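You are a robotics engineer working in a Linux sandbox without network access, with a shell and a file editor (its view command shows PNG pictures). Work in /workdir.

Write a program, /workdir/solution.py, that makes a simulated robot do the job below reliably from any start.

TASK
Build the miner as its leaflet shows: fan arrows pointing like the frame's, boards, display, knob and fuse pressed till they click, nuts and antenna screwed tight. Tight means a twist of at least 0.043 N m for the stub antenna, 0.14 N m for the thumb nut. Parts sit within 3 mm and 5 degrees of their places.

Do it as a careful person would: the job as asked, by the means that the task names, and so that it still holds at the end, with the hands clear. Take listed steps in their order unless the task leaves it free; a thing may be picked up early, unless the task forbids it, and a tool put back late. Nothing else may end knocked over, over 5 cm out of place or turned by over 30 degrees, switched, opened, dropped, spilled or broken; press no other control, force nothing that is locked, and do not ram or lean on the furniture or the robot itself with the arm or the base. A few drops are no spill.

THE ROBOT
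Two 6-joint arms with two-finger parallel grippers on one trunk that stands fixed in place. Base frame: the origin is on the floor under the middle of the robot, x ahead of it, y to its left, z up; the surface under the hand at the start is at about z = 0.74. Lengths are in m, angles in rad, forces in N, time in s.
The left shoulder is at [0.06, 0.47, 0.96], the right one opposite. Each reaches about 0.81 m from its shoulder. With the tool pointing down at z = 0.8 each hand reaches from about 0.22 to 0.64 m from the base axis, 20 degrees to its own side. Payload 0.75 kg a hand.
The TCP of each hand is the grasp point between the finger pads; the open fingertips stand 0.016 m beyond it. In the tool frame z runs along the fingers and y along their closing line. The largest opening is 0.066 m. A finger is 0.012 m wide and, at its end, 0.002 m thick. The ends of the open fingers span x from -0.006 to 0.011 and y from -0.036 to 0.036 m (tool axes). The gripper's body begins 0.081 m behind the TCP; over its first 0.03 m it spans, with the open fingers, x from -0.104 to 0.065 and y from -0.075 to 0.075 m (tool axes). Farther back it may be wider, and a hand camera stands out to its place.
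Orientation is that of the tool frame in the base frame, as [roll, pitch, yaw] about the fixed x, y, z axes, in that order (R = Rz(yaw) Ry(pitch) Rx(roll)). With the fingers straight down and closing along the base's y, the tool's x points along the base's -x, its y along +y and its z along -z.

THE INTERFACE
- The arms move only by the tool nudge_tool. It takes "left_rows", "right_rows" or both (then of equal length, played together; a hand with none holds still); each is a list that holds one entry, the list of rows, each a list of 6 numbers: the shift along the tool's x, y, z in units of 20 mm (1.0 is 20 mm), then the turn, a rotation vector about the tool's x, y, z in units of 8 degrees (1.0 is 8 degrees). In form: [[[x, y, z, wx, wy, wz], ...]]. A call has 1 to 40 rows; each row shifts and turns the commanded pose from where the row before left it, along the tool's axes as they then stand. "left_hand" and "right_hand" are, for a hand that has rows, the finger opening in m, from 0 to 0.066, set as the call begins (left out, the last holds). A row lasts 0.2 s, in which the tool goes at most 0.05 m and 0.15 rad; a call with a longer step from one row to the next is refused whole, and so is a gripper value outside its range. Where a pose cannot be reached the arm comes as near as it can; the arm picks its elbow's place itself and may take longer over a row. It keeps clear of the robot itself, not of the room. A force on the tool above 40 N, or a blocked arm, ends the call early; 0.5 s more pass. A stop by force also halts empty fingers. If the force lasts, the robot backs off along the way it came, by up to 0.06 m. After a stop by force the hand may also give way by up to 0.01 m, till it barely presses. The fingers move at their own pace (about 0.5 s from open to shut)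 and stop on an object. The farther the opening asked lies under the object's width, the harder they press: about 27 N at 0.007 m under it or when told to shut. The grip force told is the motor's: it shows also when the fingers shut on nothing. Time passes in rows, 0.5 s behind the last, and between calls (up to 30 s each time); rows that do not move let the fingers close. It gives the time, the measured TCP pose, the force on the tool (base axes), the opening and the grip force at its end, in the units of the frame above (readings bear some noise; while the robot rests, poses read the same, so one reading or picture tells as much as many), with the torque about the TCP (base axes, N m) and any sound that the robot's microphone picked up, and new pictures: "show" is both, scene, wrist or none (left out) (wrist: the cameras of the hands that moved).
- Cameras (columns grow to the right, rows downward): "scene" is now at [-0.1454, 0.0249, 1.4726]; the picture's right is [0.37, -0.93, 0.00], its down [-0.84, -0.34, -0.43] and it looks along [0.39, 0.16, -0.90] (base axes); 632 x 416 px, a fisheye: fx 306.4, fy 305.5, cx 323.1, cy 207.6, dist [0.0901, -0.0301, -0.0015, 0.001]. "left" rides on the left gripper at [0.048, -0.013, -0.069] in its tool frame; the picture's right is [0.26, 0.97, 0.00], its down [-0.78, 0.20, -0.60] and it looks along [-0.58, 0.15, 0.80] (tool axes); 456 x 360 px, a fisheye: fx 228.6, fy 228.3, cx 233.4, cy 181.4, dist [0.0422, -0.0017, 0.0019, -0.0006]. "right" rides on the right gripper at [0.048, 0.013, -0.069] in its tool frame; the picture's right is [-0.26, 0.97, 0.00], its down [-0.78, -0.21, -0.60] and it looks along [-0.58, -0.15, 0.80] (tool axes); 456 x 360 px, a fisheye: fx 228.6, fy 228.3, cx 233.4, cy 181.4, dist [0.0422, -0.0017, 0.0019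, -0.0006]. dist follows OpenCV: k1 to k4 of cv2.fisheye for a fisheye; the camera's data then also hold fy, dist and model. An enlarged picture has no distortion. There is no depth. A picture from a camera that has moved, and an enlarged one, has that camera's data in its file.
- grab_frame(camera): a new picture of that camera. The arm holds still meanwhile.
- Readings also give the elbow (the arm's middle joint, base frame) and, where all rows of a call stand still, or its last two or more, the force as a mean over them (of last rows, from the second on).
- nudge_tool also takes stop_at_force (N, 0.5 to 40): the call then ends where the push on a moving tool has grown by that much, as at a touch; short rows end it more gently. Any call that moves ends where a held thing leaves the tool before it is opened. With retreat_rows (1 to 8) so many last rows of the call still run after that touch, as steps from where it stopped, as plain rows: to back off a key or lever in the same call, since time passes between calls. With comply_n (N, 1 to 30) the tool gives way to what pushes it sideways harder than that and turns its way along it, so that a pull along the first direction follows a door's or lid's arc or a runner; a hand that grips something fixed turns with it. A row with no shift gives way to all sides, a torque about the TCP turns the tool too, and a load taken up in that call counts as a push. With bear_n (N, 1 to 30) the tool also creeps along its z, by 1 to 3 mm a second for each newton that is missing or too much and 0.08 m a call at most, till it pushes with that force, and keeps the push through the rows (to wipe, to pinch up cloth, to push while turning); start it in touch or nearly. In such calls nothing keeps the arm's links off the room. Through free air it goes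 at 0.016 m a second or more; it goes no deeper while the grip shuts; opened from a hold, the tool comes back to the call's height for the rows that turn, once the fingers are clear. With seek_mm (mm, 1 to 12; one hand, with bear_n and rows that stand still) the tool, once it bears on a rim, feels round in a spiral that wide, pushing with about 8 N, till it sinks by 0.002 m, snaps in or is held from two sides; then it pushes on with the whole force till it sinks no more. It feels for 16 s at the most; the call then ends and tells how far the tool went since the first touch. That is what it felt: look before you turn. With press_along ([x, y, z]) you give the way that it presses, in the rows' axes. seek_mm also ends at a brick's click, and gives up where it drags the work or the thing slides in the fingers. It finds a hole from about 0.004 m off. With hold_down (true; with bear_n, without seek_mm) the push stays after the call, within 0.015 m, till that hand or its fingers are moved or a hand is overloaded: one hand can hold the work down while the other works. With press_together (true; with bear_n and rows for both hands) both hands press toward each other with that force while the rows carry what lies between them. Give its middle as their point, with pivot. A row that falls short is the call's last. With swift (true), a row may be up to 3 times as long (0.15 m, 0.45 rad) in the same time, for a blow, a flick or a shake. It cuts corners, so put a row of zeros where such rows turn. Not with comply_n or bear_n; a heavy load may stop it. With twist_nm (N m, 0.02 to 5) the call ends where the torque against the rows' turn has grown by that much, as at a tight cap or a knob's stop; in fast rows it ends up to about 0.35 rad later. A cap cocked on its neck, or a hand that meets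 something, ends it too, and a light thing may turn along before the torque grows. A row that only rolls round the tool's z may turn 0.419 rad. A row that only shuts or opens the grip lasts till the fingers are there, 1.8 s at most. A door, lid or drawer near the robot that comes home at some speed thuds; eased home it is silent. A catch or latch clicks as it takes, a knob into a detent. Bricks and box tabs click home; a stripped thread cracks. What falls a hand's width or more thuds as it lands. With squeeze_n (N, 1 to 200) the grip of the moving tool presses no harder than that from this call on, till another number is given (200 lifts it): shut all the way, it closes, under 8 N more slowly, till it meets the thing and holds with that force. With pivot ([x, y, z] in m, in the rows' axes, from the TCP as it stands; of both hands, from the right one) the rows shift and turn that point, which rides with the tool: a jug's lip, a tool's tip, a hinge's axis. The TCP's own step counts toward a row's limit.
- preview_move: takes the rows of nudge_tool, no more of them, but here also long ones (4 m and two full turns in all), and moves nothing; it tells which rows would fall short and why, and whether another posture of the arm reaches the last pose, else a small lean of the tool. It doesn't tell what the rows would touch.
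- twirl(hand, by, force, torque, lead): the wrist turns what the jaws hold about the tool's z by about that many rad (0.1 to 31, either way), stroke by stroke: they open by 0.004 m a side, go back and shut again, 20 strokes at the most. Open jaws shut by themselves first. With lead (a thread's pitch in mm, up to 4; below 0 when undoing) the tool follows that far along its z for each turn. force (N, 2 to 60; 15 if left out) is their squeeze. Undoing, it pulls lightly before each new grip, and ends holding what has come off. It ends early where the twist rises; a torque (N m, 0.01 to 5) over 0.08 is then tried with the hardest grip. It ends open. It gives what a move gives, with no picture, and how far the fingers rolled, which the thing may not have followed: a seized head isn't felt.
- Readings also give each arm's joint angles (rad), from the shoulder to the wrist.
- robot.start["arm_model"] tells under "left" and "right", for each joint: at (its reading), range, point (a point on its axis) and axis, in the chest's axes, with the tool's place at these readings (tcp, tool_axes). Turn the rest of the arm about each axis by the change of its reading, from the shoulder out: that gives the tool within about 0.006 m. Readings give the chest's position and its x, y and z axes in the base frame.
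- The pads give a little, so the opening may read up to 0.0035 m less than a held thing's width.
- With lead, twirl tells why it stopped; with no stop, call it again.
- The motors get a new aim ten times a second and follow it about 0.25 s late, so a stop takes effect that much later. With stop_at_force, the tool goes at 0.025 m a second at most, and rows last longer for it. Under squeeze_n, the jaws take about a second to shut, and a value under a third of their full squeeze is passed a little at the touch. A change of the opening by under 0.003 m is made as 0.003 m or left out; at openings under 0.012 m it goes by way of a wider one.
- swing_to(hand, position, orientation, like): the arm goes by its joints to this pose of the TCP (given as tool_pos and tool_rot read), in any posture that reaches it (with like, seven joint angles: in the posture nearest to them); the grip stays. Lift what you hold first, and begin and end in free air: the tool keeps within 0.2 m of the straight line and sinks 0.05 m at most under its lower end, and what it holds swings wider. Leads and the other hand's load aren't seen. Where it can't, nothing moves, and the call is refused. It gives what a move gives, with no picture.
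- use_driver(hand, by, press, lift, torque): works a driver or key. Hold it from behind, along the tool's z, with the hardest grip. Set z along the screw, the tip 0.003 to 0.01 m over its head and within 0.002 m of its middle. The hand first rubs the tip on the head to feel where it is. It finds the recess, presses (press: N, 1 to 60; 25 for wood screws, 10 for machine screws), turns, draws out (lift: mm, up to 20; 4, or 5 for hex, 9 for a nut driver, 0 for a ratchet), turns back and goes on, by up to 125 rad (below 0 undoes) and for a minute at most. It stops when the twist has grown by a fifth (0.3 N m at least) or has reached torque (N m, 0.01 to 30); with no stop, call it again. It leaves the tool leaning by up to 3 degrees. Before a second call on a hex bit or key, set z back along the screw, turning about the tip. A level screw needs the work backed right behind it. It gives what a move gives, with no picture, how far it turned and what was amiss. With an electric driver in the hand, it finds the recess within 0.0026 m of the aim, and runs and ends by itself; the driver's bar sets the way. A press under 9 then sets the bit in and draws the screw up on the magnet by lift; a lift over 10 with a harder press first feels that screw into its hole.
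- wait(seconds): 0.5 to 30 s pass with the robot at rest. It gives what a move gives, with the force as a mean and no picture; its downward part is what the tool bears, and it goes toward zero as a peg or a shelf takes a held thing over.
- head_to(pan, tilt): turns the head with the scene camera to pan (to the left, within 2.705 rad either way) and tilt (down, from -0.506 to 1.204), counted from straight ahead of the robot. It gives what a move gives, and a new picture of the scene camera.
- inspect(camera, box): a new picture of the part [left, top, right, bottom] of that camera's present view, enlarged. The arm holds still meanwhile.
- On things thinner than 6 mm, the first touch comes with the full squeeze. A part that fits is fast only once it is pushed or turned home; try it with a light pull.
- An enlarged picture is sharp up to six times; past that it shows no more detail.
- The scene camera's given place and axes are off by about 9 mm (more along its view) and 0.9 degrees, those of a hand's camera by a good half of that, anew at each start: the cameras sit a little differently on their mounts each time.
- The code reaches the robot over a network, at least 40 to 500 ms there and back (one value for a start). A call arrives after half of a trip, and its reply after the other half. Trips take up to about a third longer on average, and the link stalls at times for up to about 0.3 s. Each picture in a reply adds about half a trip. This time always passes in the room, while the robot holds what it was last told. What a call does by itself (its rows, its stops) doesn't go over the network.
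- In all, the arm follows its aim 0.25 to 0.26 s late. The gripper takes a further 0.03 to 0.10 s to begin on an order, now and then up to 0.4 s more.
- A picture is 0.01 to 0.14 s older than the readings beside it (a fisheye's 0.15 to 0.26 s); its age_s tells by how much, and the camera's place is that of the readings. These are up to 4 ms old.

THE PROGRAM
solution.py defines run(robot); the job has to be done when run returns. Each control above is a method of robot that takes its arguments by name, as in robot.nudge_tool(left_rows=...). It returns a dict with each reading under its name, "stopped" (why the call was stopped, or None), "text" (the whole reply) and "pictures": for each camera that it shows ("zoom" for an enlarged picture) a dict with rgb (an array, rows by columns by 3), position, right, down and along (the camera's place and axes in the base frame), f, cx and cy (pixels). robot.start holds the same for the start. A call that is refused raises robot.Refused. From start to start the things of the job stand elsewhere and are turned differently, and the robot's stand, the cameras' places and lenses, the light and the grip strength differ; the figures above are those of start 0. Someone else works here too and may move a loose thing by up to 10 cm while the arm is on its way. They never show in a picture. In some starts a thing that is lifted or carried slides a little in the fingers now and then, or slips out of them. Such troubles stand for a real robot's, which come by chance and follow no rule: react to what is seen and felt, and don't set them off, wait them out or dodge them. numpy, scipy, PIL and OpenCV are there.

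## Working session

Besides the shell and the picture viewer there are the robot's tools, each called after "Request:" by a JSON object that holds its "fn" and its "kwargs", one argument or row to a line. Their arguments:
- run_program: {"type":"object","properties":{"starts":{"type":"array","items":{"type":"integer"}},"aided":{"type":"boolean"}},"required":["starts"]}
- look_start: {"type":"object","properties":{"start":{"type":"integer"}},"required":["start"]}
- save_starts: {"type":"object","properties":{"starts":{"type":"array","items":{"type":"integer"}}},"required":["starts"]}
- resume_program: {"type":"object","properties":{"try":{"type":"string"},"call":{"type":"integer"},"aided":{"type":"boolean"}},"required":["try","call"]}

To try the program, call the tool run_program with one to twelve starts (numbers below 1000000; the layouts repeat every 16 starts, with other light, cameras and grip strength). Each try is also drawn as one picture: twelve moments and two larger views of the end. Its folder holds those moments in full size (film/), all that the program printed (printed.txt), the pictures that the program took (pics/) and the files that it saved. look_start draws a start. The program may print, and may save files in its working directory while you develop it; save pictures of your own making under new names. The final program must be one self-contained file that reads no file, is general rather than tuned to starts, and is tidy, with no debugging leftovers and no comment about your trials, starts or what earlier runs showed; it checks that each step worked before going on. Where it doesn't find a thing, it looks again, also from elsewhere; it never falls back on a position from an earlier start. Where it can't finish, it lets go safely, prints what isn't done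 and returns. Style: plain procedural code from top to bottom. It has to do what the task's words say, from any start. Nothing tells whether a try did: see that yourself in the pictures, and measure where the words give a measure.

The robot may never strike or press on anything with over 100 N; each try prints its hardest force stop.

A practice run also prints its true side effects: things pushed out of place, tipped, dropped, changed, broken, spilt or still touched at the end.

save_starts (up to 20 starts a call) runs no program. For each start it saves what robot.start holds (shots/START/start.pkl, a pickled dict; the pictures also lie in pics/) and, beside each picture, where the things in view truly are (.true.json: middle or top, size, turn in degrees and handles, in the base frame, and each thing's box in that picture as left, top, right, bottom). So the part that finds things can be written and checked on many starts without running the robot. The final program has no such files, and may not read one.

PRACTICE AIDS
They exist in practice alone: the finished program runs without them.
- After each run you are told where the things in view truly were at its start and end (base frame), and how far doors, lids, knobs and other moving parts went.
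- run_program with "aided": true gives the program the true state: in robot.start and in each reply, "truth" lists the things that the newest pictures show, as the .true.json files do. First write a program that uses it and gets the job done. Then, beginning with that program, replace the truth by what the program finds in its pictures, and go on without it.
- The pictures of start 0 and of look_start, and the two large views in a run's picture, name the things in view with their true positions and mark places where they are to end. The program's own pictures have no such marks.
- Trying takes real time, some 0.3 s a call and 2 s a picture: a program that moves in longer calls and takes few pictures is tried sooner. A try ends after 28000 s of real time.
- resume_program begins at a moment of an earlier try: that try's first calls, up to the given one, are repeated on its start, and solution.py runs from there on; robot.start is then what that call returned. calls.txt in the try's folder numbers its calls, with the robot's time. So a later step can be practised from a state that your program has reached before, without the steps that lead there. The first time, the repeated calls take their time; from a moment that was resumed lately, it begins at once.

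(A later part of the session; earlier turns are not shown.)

```bash
cd /workdir && wc -l src/*.py && cat src/67_fallen.py
```

```text
   136 src/10_math.py
   100 src/20_solids.py
   144 src/30_models.py
   208 src/40_vision.py
    79 src/50_kin.py
    67 src/52_kinds.py
   203 src/55_motion.py
   113 src/60_sight.py
    55 src/62_locate.py
   175 src/65_plan.py
   209 src/66_find.py
   135 src/67_fallen.py
   231 src/68_stock.py
    76 src/70_start.py
   368 src/72_choose.py
   557 src/75_handle.py
   170 src/80_job.py
  3026 total

# ---------------------------------------------------------------- finding a part that has fallen, however it lies

@lru_cache(None)
def orientations(turns):
    """The ways to lie, a sixteenth of a circle apart, of a thing that looks the same after each of so many even turns."""
    step = np.pi / 8
    ups = [ry(slope) @ rz(a) for slope in np.arange(9) * step
           for a in np.linspace(0, 2 * np.pi / turns, max(1, 4 * round(4 * np.sin(slope)) // turns), endpoint=False)]
    return np.array([rz(yaw) @ up for up in ups for yaw in np.arange(16) * step])


def lattice(low, high, step):
    return np.mgrid[low[1]:high[1]:step, low[0]:high[0]:step][::-1].transpose(1, 2, 0)


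def resemblance(seen, expected):
    """How well colours in a balanced picture go with those of models, which are purer and know no shadows."""
    hue = 0.75 * chroma(expected) + 0.25 * chroma(MAT)
    off = norm(chroma(seen) - hue) / (0.06 + 0.25 * norm(hue - chroma(PALETTE["grey"])))
    light = np.log((seen.mean(-1) + 4) / (np.mean(expected, -1) + 4)) + 0.15
    return np.float32(1 / (1 + (off ** 2 + (light / 0.6) ** 2) ** 2 / 4))


def backdrop_at(shot, uv, known, place=None):
    """The colours at some pixels, how well the known things explain them, and whether they can tell about a thing at `place`."""
    depth, colour, _ = cast(known, shot, uv.reshape(-1, 2))
    u, v = np.moveaxis(np.clip(uv, 0, shot.size - 1).astype(int), -1, 0)
    telling = (uv >= 0).all(-1) & (uv < shot.size).all(-1) & ~shot.backdrop[v, u] & ~shot.robot[v, u]
    if place is not None:
        telling &= depth.reshape(u.shape) > apply(inv(shot.T), place)[2] - 15 * MM
    seen, colour = shot.balanced[v, u], colour.reshape(*u.shape, 3)
    return Record(seen=seen, known=np.maximum(resemblance(seen, colour), resemblance(seen, 0.5 * colour)), telling=telling)


def gain(ground, colour):
    return (resemblance(ground.seen, colour) - ground.known) * ground.telling


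def explained(shot, k, T, known):
    """How much of a picture a part at the pose T explains, as a share of its size squared."""
    uv = pixel_grid(shot, k.looks, T, 1500).astype(float)
    _, colour, owner = cast([(k.looks, T), *known], shot, uv)
    if not np.any(owner == 0):
        return 0.0
    share = gain(backdrop_at(shot, uv[owner == 0], known), colour[owner == 0]).sum() / len(uv)
    return share * np.prod(np.ptp(uv, axis=0)) * (grain(shot, T[:3, 3]) / k.size) ** 2


def odd_spots(shot, k, known, near):
    """The pixels about which most is unexplained that may be this part. Those count more that show the place `near`."""
    step = min(k.size / 12, 3)
    uv = lattice((0, 0), shot.size, step / shot.grain)
    ground, places = backdrop_at(shot, uv, known), on_level(shot, uv.reshape(-1, 2), TABLE).reshape(*uv.shape[:2], 3)
    odd = np.max([gain(ground, 0.75 * colour) for colour in np.unique([s.colour for s in k.looks.solids], axis=0)], axis=0)
    odd = cv2.morphologyEx(odd.clip(0), cv2.MORPH_OPEN, np.ones((2, 2)))
    odd *= (places[..., 0] > 0.15) & (places[..., 0] < 0.8) & (np.abs(places[..., 1]) < 0.66)
    density = cv2.GaussianBlur(odd, (0, 0), k.size / step / 6)
    peaks = (density >= cv2.dilate(density, np.ones((int(k.size / step / 2) | 1,) * 2))) & (density > 0.04)
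    worth = density[peaks] / (1 + (norm(places[peaks][:, :2] - near[:2]) / 0.15) ** 2)
    return uv[peaks][np.argsort(-worth)[:min(3, np.sum(worth > 0.3 * worth.max(initial=0)))]]


def lying_at(shot, k, uv, R, known):
    """The pose, turned by R, in which a part seen at a pixel just touches the table or the known things."""
    lowest = ((k.dots - k.model.middle) @ R[2]).min()
    middles = on_level(shot, np.tile(uv, (33, 1)), TABLE - lowest + np.arange(0, 130, 4) * MM)
    T = pose(middles, R) @ pose(-k.model.middle)
    return T[np.argmax(distances(carried(T, k.dots[::len(k.dots) // 60 + 1]), known).min(1) > -k.size * MM / 20)]


def colour_matches(shot, k, uv, known, turns, across, reach):
    """How well a part's colours explain the picture in each of the turns, at the best pixel within `reach` steps of `uv`.

    The part's size is `across` steps."""
    place = on_level(shot, uv, TABLE + k.size * MM / 5)[0]
    step, half = k.size / across / grain(shot, place), across // 2 + 1.5
    ground = backdrop_at(shot, lattice(uv - (half + reach) * step, uv + (half + reach + 0.5) * step, step), known, place)
    own, gains, matches = lattice(uv - half * step, uv + (half + 0.5) * step, step), {}, []
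    for R in turns:
        _, colour, owner = cast([(k.looks, pose(place, R) @ pose(-k.model.middle))], shot, own.reshape(-1, 2))
        code, score = np.where(owner == 0, np.c_[1.5 * np.log(colour.sum(1)), 6 * chroma(colour)].round() @ (1e4, 100, 1), 0), 0
        for n, first, count in zip(*np.unique(code, return_index=True, return_counts=True)):
            if n > 0:
                gains[n] = gains[n] if n in gains else gain(ground, colour[first])
                score = score + cv2.filter2D(gains[n], -1, np.float32(code == n).reshape(own.shape[:2]), anchor=(0, 0))[:2 * reach + 1, :2 * reach + 1]
        best = np.unravel_index(np.argmax(score), (2 * reach + 1,) * 2)
        matches.append(Record(score=np.max(score), uv=uv + step * (np.array(best[::-1]) - reach), R=R))
    return sorted(matches, key=lambda m: -m.score)


def rough_poses(shot, k, known, near):
    """The poses in which a part's colours explain the picture best."""
    matches = [m for uv in odd_spots(shot, k, known, near) for m in colour_matches(shot, k, uv, known, orientations(len(k.turns)), 28, 10)]
    matches, ways = sorted(matches, key=lambda m: -m.score)[:30], np.r_[np.zeros((1, 3)), np.eye(3), -np.eye(3)]
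    for angle, count in ((11, 30), (8, 24), (5, 18)):
        matches = [colour_matches(shot, k, m.uv, known, [exp_rot(way * angle * DEG) @ m.R for way in ways], 44, 3)[0] for m in matches[:count]] + matches[count:]
        matches[:count] = sorted(matches[:count], key=lambda m: -m.score)
    return [lying_at(shot, k, m.uv, m.R, known) for m in matches]


def pulled_in(shot, k, T, known, pixels_per_size):
    """The pose near T that fits the picture's edges, with a mark for the edges and the colours that it explains."""
    for count in pixels_per_size:
        found = snap(k.looks, T, coarse(shot, T[:3, 3], k.size / count), T, spread(k.size / 15, 8), 4, known, count=250)
        T = found.T
    found.mark = max(found.score - 0.2, 0) * np.sqrt(found.extent / MM / k.size * max(explained(shot, k, T, known), 0))
    return found


def apart(k, A, B):
    """How far a part at one pose is from looking as it does at another."""
    corners = apply(A, k.model.outline)
    return norm(carried(B @ k.turns, k.model.outline) - corners).max(1).min()


def leaders(k, found, count):
    """The best of the found poses, without those that are nearly the same as a better one."""
    best = []
    for f in sorted(found, key=lambda f: -f.mark):
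        if len(best) < count and all(apart(k, f.T, b.T) > k.size * MM / 10 for b in best):
            best.append(f)
    return best


def fallen_poses(shot, k, known, near):
    """The likeliest poses of a fallen part in a picture whose colours have been sorted, with their marks."""
    shot.robot = cover(shot, known[:3])
    found = [pulled_in(shot, k, T, known, (25, 35, 45)) for T in rough_poses(shot, k, known, near)]
    steps = np.random.default_rng(0).normal(size=(12, 6)) @ np.sqrt(spread(k.size / 40, 8))
    for _ in range(2):
        for f in leaders(k, found, 3):
            nearby = [moved(f.T @ pose(k.model.middle), step) @ pose(-k.model.middle) for step in steps]
            found += [pulled_in(shot, k, T, known, (35, 35, 45)) for T in nearby]
    return leaders(k, [pulled_in(shot, k, f.T, known, (45, 90, 90, 180)) for f in leaders(k, found, 10)], 5)
```

```bash
cd /workdir && cat src/68_stock.py src/70_start.py src/80_job.py
```

```text
# ---------------------------------------------------------------- keeping track of what lies where

def new_thing(name, T):
    k = KINDS.get(name)
    return Record(name=name, kind=k, model=(k or LOOKS[name]).model, T=on_table(k, T) if k else T, state="loose",
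                  on_frame=pose(), rack=None, place=0, refits=0, tumbled=False)


DECK_TOP = TABLE + 86 * MM


def on_table(k, T):
    """The pose in which a thing seen at T rests on the bare table or deck, or T itself if it lies on something else."""
    for rest, turned, level in product(k.rests + k.falls, k.turns[:2], (TABLE, DECK_TOP)):
        upright = T @ inv(rest @ turned)
        if tilt(upright) < 3 * DEG and abs(upright[2, 3] - level) < 4 * MM:
            return pose((*upright[:2, 3], level), rz(heading(upright))) @ rest @ turned
    return T


def loose(job, name):
    return [t for t in job.things if t.name == name and t.state == "loose"]


def fitted(job, name):
    return [t for t in job.things if t.name == name and t.state == "fitted"]


def racked(job, rack):
    """The parts that stand in a rack, or in the frame."""
    return [t for t in job.things if t.rack is rack]


def miner(job):
    return [t for frame in fitted(job, "frame") for t in [frame] + racked(job, frame)]


def lacking(job, name):
    """How many things of a sort have not been found."""
    return (LOOKS[name].count if name in LOOKS else len(KINDS[name].seats)) - sum(t.name == name for t in job.things)


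def forget(job, thing):
    job.things = [t for t in job.things if t is not thing]


def lose(job, thing):
    forget(job, thing)
    job.lost.append(thing.name)


def in_view(job, skip=()):
    return [(STAND, pose())] + hands(job) + known_things(job, skip)


def look_for(job, name):
    """How to find a thing. One that has been lost may also have toppled."""
    return FALLEN_LOOKS.get(name, LOOKS.get(name)) if name in job.lost else LOOKS.get(name)


def check_known(job, shot):
    """Follows the loose things that have shifted a little, and forgets those that have gone."""
    for thing in [t for t in job.things if t.state == "loose" and look_for(job, t.name) and not t.rack]:
        look, known = look_for(job, thing.name), in_view(job, [thing])
        found = judged(shot, look, slid(shot, look, thing.T, 12, known)[1], known)
        shift = norm(pixels(shot, apply(found.T, look.model.outline)) - pixels(shot, apply(thing.T, look.model.outline))).mean()
        if found.mark > look.enough and shift * shot.grain > 5 and look.sweep > 1:
            thing.T = new_thing(thing.name, found.T).T
        elif found.mark > look.enough and shift * shot.grain > 5:
            thing.T = pose((*found.T[:2, 3], thing.T[2, 3]), thing.T[:3, :3])
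        elif found.mark < 0.6 * look.enough and likeness(shot, look.model, thing.T, known)[1] > 0.6:
            log('  gone', thing.name, found.mark)  #D
            forget(job, thing)


def move_group(group, T):
    """Takes over a new pose of the first of some things that stand together on the table."""
    change = pose((*T[:2, 3], 0), rz(heading(T) - heading(group[0].T))) @ pose((*-group[0].T[:2, 3], 0))
    for thing in group:
        thing.T = change @ thing.T


def check_group(job, shot, group):
    """Follows things that stand together, as the miner's or a rack's do, if they have been pushed elsewhere."""
    origin, known = group[0].T, in_view(job, group)
    look = looks_of("", model([s for t in group for s in placed(t.model, inv(origin) @ t.T)]), "", 0, 0, (0, 0, 0), 120, enough=0.42)
    found = judged(shot, look, slid(shot, look, origin, 12, known)[1], known)
    if found.mark < look.enough:
        found = max(found, best_pose(shot, look, pixels(shot, origin[:3, 3]), known), key=lambda f: f.mark)
    log('  group', group[0].name, mmdeg(gap(origin, found.T)), found.mark)  #D
    if found.mark > 0.3 and norm(apply(found.T, look.model.outline) - apply(origin, look.model.outline)).max() > 6 * MM:
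        move_group(group, found.T)
        job.doubt = 10


def racks(job):
    return [t for t in job.things if t.state == "fixed"]


def niches(job, k):
    """The empty places in the racks and in the miner that a part of this sort can drop into, each with its rack."""
    places = [(rack.T @ T, rack) for rack in racks(job) for name, T in RACKED[rack.name][1] if name == k.name]
    places += [(raised(base.T @ seat, 3 * bool(k.push or k.twist)), miner(job)[0]) for base in fitted(job, k.base) for seat in k.seats]
    return [(T, rack) for T, rack in places if all(norm((t.T - T)[:3, 3]) > 8 * MM for t in job.things if t.kind is k)]


def check_niches(job, shot, k):
    for T, rack in niches(job, k):
        found = fit(k.model, T, spread(2, 1.5), shot, 5, in_view(job))
        log('   niche', k.name, mmdeg(gap(T, found.T)), round(found.score, 2), found.count)  #D
        if lacking(job, k.name) and found.score > 0.45 and found.count > 60 and norm((found.T - T)[:3, 3]) < 6 * MM:
            job.things.append(new_thing(k.name, T))
            job.things[-1].rack = rack


def add_missing(job, shot):
    for k in KINDS.values():
        if k.base and lacking(job, k.name) and (k.name in job.lost or not k.rests):
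            check_niches(job, shot, k)
    for name in dict.fromkeys([*LOOKS, *job.lost]):
        look = look_for(job, name)
        for T in search(shot, look, in_view(job), lacking(job, name)) if look and lacking(job, name) else ():
            job.things.append(new_thing(name, T))
            job.things[-1].tumbled = name in job.lost
            if name in RACKED:
                unpack(job, job.things[-1])


def unpack(job, rack):
    """Takes a rack apart into itself and the parts that stand in it."""
    rack.model, parts = RACKED[rack.name]
    rack.T, rack.state = pose((*rack.T[:2, 3], TABLE), rz(heading(rack.T))), "fixed"
    for name, T in parts:
        job.things.append(new_thing(name, rack.T @ T))
        job.things[-1].rack = rack


def walls(outline, leaflet):
    """Tall boxes behind those sides of an outline that face the robot. The leaflet leans back; stacked cartons may jut out."""
    boxes = []
    for a, b in zip(outline, np.roll(outline, -1, axis=0)):
        length, along = norm(b - a) / MM, unit(b - a)
        if length > 30 and along[1] < -0.6:
            boxes.append((model([box(WHITE, 0, length, 0 if leaflet else -8, 120, 0, 280)]),
                          pose((*a, TABLE), rz(np.arctan2(along[1], along[0])) @ rx(-18 * DEG * leaflet))))
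    return boxes


def map_the_rest(job, shot):
    """Puts boxes round whatever else stands on the mat, and notes the places that the picture does not make clear."""
    places = np.moveaxis(np.mgrid[0.2:0.84:0.004, -0.66:0.66:0.004, TABLE:TABLE + 0.5][..., 0], 0, -1)
    uv = pixels(shot, places).astype(np.float32)
    mat, red, hidden = (cv2.remap(mask.astype(np.uint8), uv, None, cv2.INTER_NEAREST)
                        for mask in (shot.shades == 0, shot.shades == SHADES.index("red"), cover(shot, in_view(job))))
    table = cv2.fillConvexPoly(np.zeros_like(mat), cv2.convexHull(cv2.findNonZero(cv2.erode(mat, np.ones((5, 5))))), 1)
    strange = cv2.morphologyEx(table & ~mat & ~hidden & 1, cv2.MORPH_OPEN, np.ones((3, 3)))
    job.scenery, job.strange = [], []
    for contour in cv2.findContours(strange, cv2.RETR_EXTERNAL, cv2.CHAIN_APPROX_SIMPLE)[0]:
        points = places[contour[:, 0, 1], contour[:, 0, 0], :2].astype(np.float32)
        if points[:, 0].max() > 0.78:
            leaflet = cv2.mean(red, cv2.drawContours(np.zeros_like(red), [contour], 0, 1, -1))[0] < 0.1
            job.scenery += walls(cv2.approxPolyDP(cv2.convexHull(points), 0.008, True)[:, 0], leaflet)
        else:
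            (x, y), (length, width), angle = cv2.minAreaRect(points / np.float32(MM))
            job.scenery.append((model([box(WHITE, -length / 2, length / 2, -width / 2, width / 2, 0, 12)]), at(x, y, TABLE / MM, rz(angle * DEG))))
            job.strange.append((x * MM, y * MM, TABLE))
    blind = raised(pose(places[::5, ::5][(table & hidden)[::5, ::5] > 0]), 8)[:, :3, 3]
    job.blind = blind[(distances(blind, obstacles(job)) > 8 * MM) & (np.abs(blind[:, 0] - 0.5) < 0.25)]


def survey(job):
    """Parks the arms and brings the list of things up to date by the head's camera."""
    park(job)
    shot = sort_colours(panorama(job))
    groups = [[rack] + racked(job, rack) for rack in racks(job)]
    for group in filter(None, groups + [miner(job)]):
        check_group(job, shot, group)
    check_known(job, shot)
    add_missing(job, shot)
    map_the_rest(job, shot)
    job.surveyed = True
    log_survey(job, shot)  #D


def look_around(job, name):
    """Looks with the hands' cameras where the head sees badly, till no thing of this sort is lacking."""
    likely = job.strange + [apply(T, KINDS[name].model.middle) for T, _ in (niches(job, KINDS[name]) if name in KINDS else ())]
    places = np.array([*np.repeat(np.reshape(likely, (-1, 3)), 20, axis=0), *job.blind])
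    while len(places) and lacking(job, name):
        near = norm(places[:, None] - places) < 0.1
        near = near[near.sum(1).argmax()]
        points, places = np.unique(places[near], axis=0), places[~near]
        arm = job.arms[int(points[:, 1].mean() < 0)]
        watch(job, arm, points[::len(points) // 8 + 1], [other(job, arm).q], 70, (0.22, 0.27, 0.33))
        shot = shoot(job, arm.eye, points, 70)
        if shot:
            add_missing(job, sort_colours(shot))
            log_survey(job, shot)  #D


def shows_arrow(job, eye, fan, T):
    """Whether a camera sees the dark arrow on top of a fan that is taken to be at T; None if it cannot see that side."""
    side = np.moveaxis(np.mgrid[-6:7, -9:10, 60:61], 0, -1)[:, :, 0] * MM
    facing = unit(eye_pose(eye)[:3, 3] - apply(T, side[6, 9])) @ T[:3, 2] > 0.25
    shot = shoot(job, eye, apply(T, FAN.outline)) if facing else None
    if shot is None:
        return None
    known = in_view(job, [fan])
    T = fit(FAN, T, spread(3, 2), shot, 8, known).T
    uv = np.clip(pixels(shot, apply(T, side)), 0, shot.size - 1)
    if (cast([(FAN, T), *known], shot, uv.reshape(-1, 2))[2] != 0).mean() > 0.2:
        return None
    light = shot.rgb[uv[..., 1].astype(int), uv[..., 0].astype(int)].mean((0, 2))
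    log('  arrow?', eye.name, T[:3, 2], light.round()); show('arrow', shot, [(FAN, T)])  #D
    return light[6:13].min() < 0.75 * min(light[:3].mean(), light[-3:].mean())


def find_arrow(job, fan):
    """Finds out on which of its four sides a fan that has tumbled has its arrow."""
    arm, unseen = job.arms[int(fan.T[1, 3] < 0)], []
    for T in sorted(fan.T @ FAN_ROLLS, key=lambda T: T[:3, 2] @ (1, 0, -2)):
        shown = shows_arrow(job, job.head, fan, T)
        if shown is None and T[2, 2] > -0.5:
            watch(job, arm, apply(T, np.array([(0, y, 56) for y in (-8, 0, 8)]) * MM), [other(job, arm).q], 40)
            shown = shows_arrow(job, arm.eye, fan, T)
        if shown:
            unseen = [T]
            break
        unseen += [T] * (shown is None)
    fan.T, fan.tumbled = (unseen or [fan.T])[-1], False

# ---------------------------------------------------------------- getting ready

def new_job(robot):
    job = Record(robot=robot, things=[], scenery=[], lost=[], sightings=[], threads={}, clicks=0, doubt=4, surveyed=False)
    job.arms = [Record(name=name, side=side, held=None, grasp=0, tries=0, failed=Counter(), bias=np.zeros(6))
                for name, side in (("left", 1), ("right", -1))]
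    take_readings(job, robot.start)
    for arm in job.arms:
        arm.eye = make_eye(arm.name, robot.start["pictures"][arm.name], arm, robot.start)
        lose_aim(arm)
    job.head = make_eye("scene", call(job, "head_to", pan=0.0, tilt=0.9)["pictures"]["scene"])
    job.eyes = [arm.eye for arm in job.arms] + [job.head]
    set_calibration(job, np.zeros(42))
    return job


def sight_fingers(job, arm):
    """Finds how the hand's camera sits by looking at the fingers."""
    for opening in (66, 36):
        set_fingers(job, arm, opening)
        m, T = model(finger_solids(arm.opening)), tool(arm)
        shot = shoot(job, arm.eye, apply(T, np.array([[0, -44, 0], [0, 44, 0]]) * MM))
        tries = [fit(m, moved(T, np.r_[shift * T[:3, 2], 0, 0, 0]), spread(7, 1.2), shot, 16) for shift in (0, -6 * MM, 6 * MM)]
        found = max(tries, key=lambda f: f.score)
        log(arm.name, 'fingers', mmdeg(gap(pose(), inv(T) @ found.T)), [round(f.score, 2) for f in tries]); show('fing', shot, [(m, found.T)])  #D
        if found.score > 0.3:
            record_sighting(job, shot, found, None)
    set_fingers(job, arm, 66, rows=1)


def sight_frame(job, eye, slack):
    """Takes a picture of the frame and keeps the fit for the calibration. Gives its pose in the camera's axes, or None."""
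    T = landmark(job, job.mark)
    shot = shoot(job, eye, apply(T, FRAME.outline), slack / 2)
    if shot is None:
        return None
    turns = (0, -3 * DEG, 3 * DEG) if slack > 12 else (0,)
    found = max((fit(FRAME, T @ at(R=rz(a)), spread(slack / 2, slack / 8), shot, slack, veils=hands(job)) for a in turns),
                key=lambda f: f.score)
    log(eye.name, 'frame', mmdeg(gap(T, found.T)), round(found.score, 2), found.count); show('frame', shot, [(FRAME, found.T)])  #D
    if found.score < 0.45 or found.count < 200:
        return None
    record_sighting(job, shot, found, job.mark)
    r = calibrate(job)
    log('   misfit', r[-1].round(1), r.max().round(1))  #D
    return inv(shot.T) @ found.T


def learn_arm(job, arm, count):
    """Looks at the frame from postures that differ as much as they can. Tells whether it was seen from most of them."""
    postures, _ = viewpoints(arm, landmark(job, job.mark)[:3, 3] + 0.04 * UP, (0.22, 0.28, 0.35))
    postures = postures[:: len(postures) // 300 + 1]
    postures = postures[arm_room(job, arm, postures) > 28 * MM]
    weights = np.array([2, 2, 1.5, 1.5, 1.5, 1])
    chosen = [postures[norm((postures - np.median(postures, axis=0)) * weights).argmin()]]
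    while len(chosen) < count:
        chosen.append(postures[np.min([norm((postures - q) * weights) for q in chosen], axis=0).argmax()])
    known, sightings = sum(s.eye is arm.eye and s.mark is not None for s in job.sightings), 0
    for q in chosen[:1] + sorted(chosen[1:], key=lambda q: q[5]):
        travel(job, arm, q, calm=True)
        sightings += sight_frame(job, arm.eye, (34, 20, 14, 8)[min(min(known, 1) + sightings, 3)]) is not None
    travel(job, arm, PARKED)
    return sightings >= count / 2


def learn_errors(job, frame, views):
    """Takes the frame, where it now stands, as a landmark for calibrating arms and cameras."""
    park(job)
    job.mark, earlier = add_landmark(job, frame.T), list(job.sightings)
    before = sight_frame(job, job.head, 12)
    after = sight_frame(job, job.head, 12) if before is not None and all(learn_arm(job, arm, views) for arm in job.arms) else None
    if after is None or norm(gap(before, after) / np.r_[2 * MM, 2 * MM, 12 * MM, [1.5 * DEG] * 3]) > 1.5:
        job.sightings = earlier
        calibrate(job)
        raise Trouble("the frame has not stayed where it was seen")
    frame.T = landmark(job, job.mark)
# ---------------------------------------------------------------- the job

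COVERS = ("deck", "control board")


def carry_out(job, plan):
    if np.isinf(plan.cost):
        raise Trouble("no hand can take the part where it has to go")
    log('PLAN', plan.action.__name__, plan.thing.name, plan.arm.name, {k: v for k, v in vars(plan).items() if k in ('grasp', 'next_grasp', 'room')}, 'cost', round(plan.cost, 1), plan.thing.T[:2, 3], [getattr(plan, k)[:3, 3] for k in ('spot', 'meeting') if hasattr(plan, k)])  #D
    job.surveyed = False
    if plan.thing.state == "loose" and plan.action not in (shove, screw_on):
        pick(job, plan)
    plan.action(job, plan)


def lying_on(job, thing):
    above = apply(thing.T, thing.kind.dots) + np.arange(2, 30, 3)[:, None, None] * MM * UP
    return [t for name in COVERS for t in loose(job, name)
            if t is not thing and thing.name != "deck" and distances(above, [(t.model, t.T)]).min() < 1 * MM]


def hindrances(job, name):
    """The loose parts that may hide or hem in the parts of this sort, the likeliest first."""
    if not loose(job, name):
        return [t for cover_name in COVERS for t in loose(job, cover_name) if on_table(t.kind, t.T) is t.T]
    dots = np.vstack([apply(t.T, t.kind.dots) for t in loose(job, name)])
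    movable = [t for t in job.things if t.state == "loose" and t.name != name and t.kind and t.kind.rests]
    gaps = [distances(dots, [(t.model, t.T)]).min() for t in movable]
    return [t for part in loose(job, name) for t in lying_on(job, part)] + [movable[i] for i in np.argsort(gaps) if gaps[i] < 45 * MM]


def next_plan(job, name):
    """The next move toward fitting a part of this sort. Any move but the fitting itself needs a fresh survey of the table."""
    for held in [arm.held for arm in job.arms if arm.held]:
        plan = best_plan(job, [held]) if held.name == name else NO_PLAN
        return aside_plan(job, held) if np.isinf(plan.cost) else plan
    if not loose(job, name) and job.surveyed:
        look_around(job, name)
    for thing in filter(on_its_thread, loose(job, name)):
        return direct_plan(job, thing)
    for fan in [t for t in loose(job, name) if t.name == "fan" and t.tumbled]:
        find_arrow(job, fan)
    free = [t for t in loose(job, name) if t.rack is miner(job)[0]] or [t for t in loose(job, name) if not lying_on(job, t)]
    plan = best_plan(job, free) if job.surveyed else cheapest(direct_plan(job, thing) for thing in free)
    if not job.surveyed and plan.cost > FERRY_COST:
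        survey(job)
        return next_plan(job, name)
    for thing in hindrances(job, name) + free:
        if np.isinf(plan.cost):
            plan = aside_plan(job, thing, [(thing.model, thing.T)])
    if np.isinf(plan.cost):
        plan = cheapest(shove_plan(job, thing) for thing in free if not thing.rack)
    if np.isinf(plan.cost):
        job.lost.append(name)
        raise Trouble(("no hand can take the %s to its place" if loose(job, name) else "a %s is not to be found") % name)
    return plan


def free_racks(job):
    """Draws a rack away from the robot's stand if the fingers could not get at all that is in it."""
    for rack in [t for t in racks(job) if len(racked(job, t)) > 1]:
        parts = racked(job, rack)
        lacks = STAND.high[0] + 37 * MM - min(t.T[0, 3] for t in parts)
        if lacks > 0:
            shifts = min(lacks + 6 * MM, 32 * MM) * np.array([(1, y, 0) for y in (0, 0.5, -0.5, 0.9, -0.9)])
            room = footprint_room(table_map(obstacles(job, [rack] + parts)[1:]), rack.model, shifted(rack.T, shifts))
            plan = easiest_pick(job, max(parts, key=lambda t: t.T[0, 3]))
            log('DRAW', rack.name, shifts[np.minimum(room, 10 * MM).argmax()] / MM, room / MM)  #D
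            draw_rack(job, plan, shifts[np.minimum(room, 10 * MM).argmax()])


def find_frame(job):
    for held in [arm.held for arm in job.arms if arm.held]:
        carry_out(job, aside_plan(job, held))
    if not job.surveyed:
        survey(job)
    look_around(job, "frame")
    if lacking(job, "frame"):
        raise Trouble("the frame is not to be found")
    return loose(job, "frame")[0]


def get_ready(job):
    """Learns the errors of arms and cameras, and then takes stock of the table."""
    for arm in sorted(job.arms, key=lambda a: -a.side * tool(a)[1, 3]):
        glide(job, arm, PARKED)
    frame = find_frame(job)
    for arm in job.arms:
        sight_fingers(job, arm)
    learn_errors(job, frame, 9)
    job.things = [frame]
    survey(job)
    for name in RACKED:
        look_around(job, name)
    stage(job, 'ready')  #D


def set_up_frame(job):
    """Brings the frame to where both hands reach it, first clearing that place."""
    frame = find_frame(job)
    free_racks(job)
    place, done = work_place(job, frame), []
    for thing in [t for part in place.first for t in lying_on(job, part) + [part]]:
        if not any(thing is t for t in done):
            carry_out(job, aside_plan(job, thing, [(MINER, place.T)]))
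            done.append(thing)
    if place.new:
        carry_out(job, ferry_plan(job, frame, place.T[None], lambda spots, scene: np.zeros(1)))
    if norm((frame.T - landmark(job, job.mark))[:3, 3]) > 20 * MM:
        learn_errors(job, frame, 4)
    frame.state = "fitted"
    stage(job, 'frame')  #D


def fit_all(job, k):
    for _ in range(16):
        if not free_seats(job, k):
            return
        carry_out(job, next_plan(job, k.name))
        stage(job, k.name.replace(' ', ''))  #D
    raise Stuck("no hand can take the %s to its place" % k.name)


def get_clear(job):
    """Takes the hands up from whatever they are at, opening those that pinch something without carrying it."""
    for arm in job.arms:
        if not arm.held and arm.squeeze > 5 and arm.opening > 0.35:
            set_fingers(job, arm, arm.opening + 10, rows=3)
        lift_clear(job, arm, 0)


def persevere(job, step, *arguments):
    """Does a step of the job. After each mishap it gets clear, takes a fresh look at the table and goes on from there."""
    for attempt in range(7):
        try:
            if attempt:
                get_clear(job)
                survey(job)
            return step(job, *arguments)
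        except Trouble as trouble:
            job.trouble = str(trouble)
            log('TROUBLE', trouble); stage(job, 'trouble')  #D
    raise Stuck(job.trouble)


def withdraw(job):
    """Sets down what the hands hold and parks them. If there is no way to do that, they just open."""
    try:
        get_clear(job)
        for held in [arm.held for arm in job.arms if arm.held]:
            carry_out(job, aside_plan(job, held))
        park(job)
    except (Trouble, job.robot.Refused):
        for arm in job.arms:
            set_fingers(job, arm, arm.opening + 12)


def run(robot):
    job = new_job(robot)
    try:
        persevere(job, get_ready)
        persevere(job, set_up_frame)
        for k in list(KINDS.values())[1:]:
            persevere(job, fit_all, k)
    except (Stuck, robot.Refused) as reason:
        print("Stopped:", reason)
        log('STUCK', reason)  #D
    withdraw(job)
    undone = ["%s (%d)" % (k.name, len(free_seats(job, k))) for k in KINDS.values() if free_seats(job, k)]
    print("Not fitted: " + ", ".join(undone) if undone else "The miner is built.")
```

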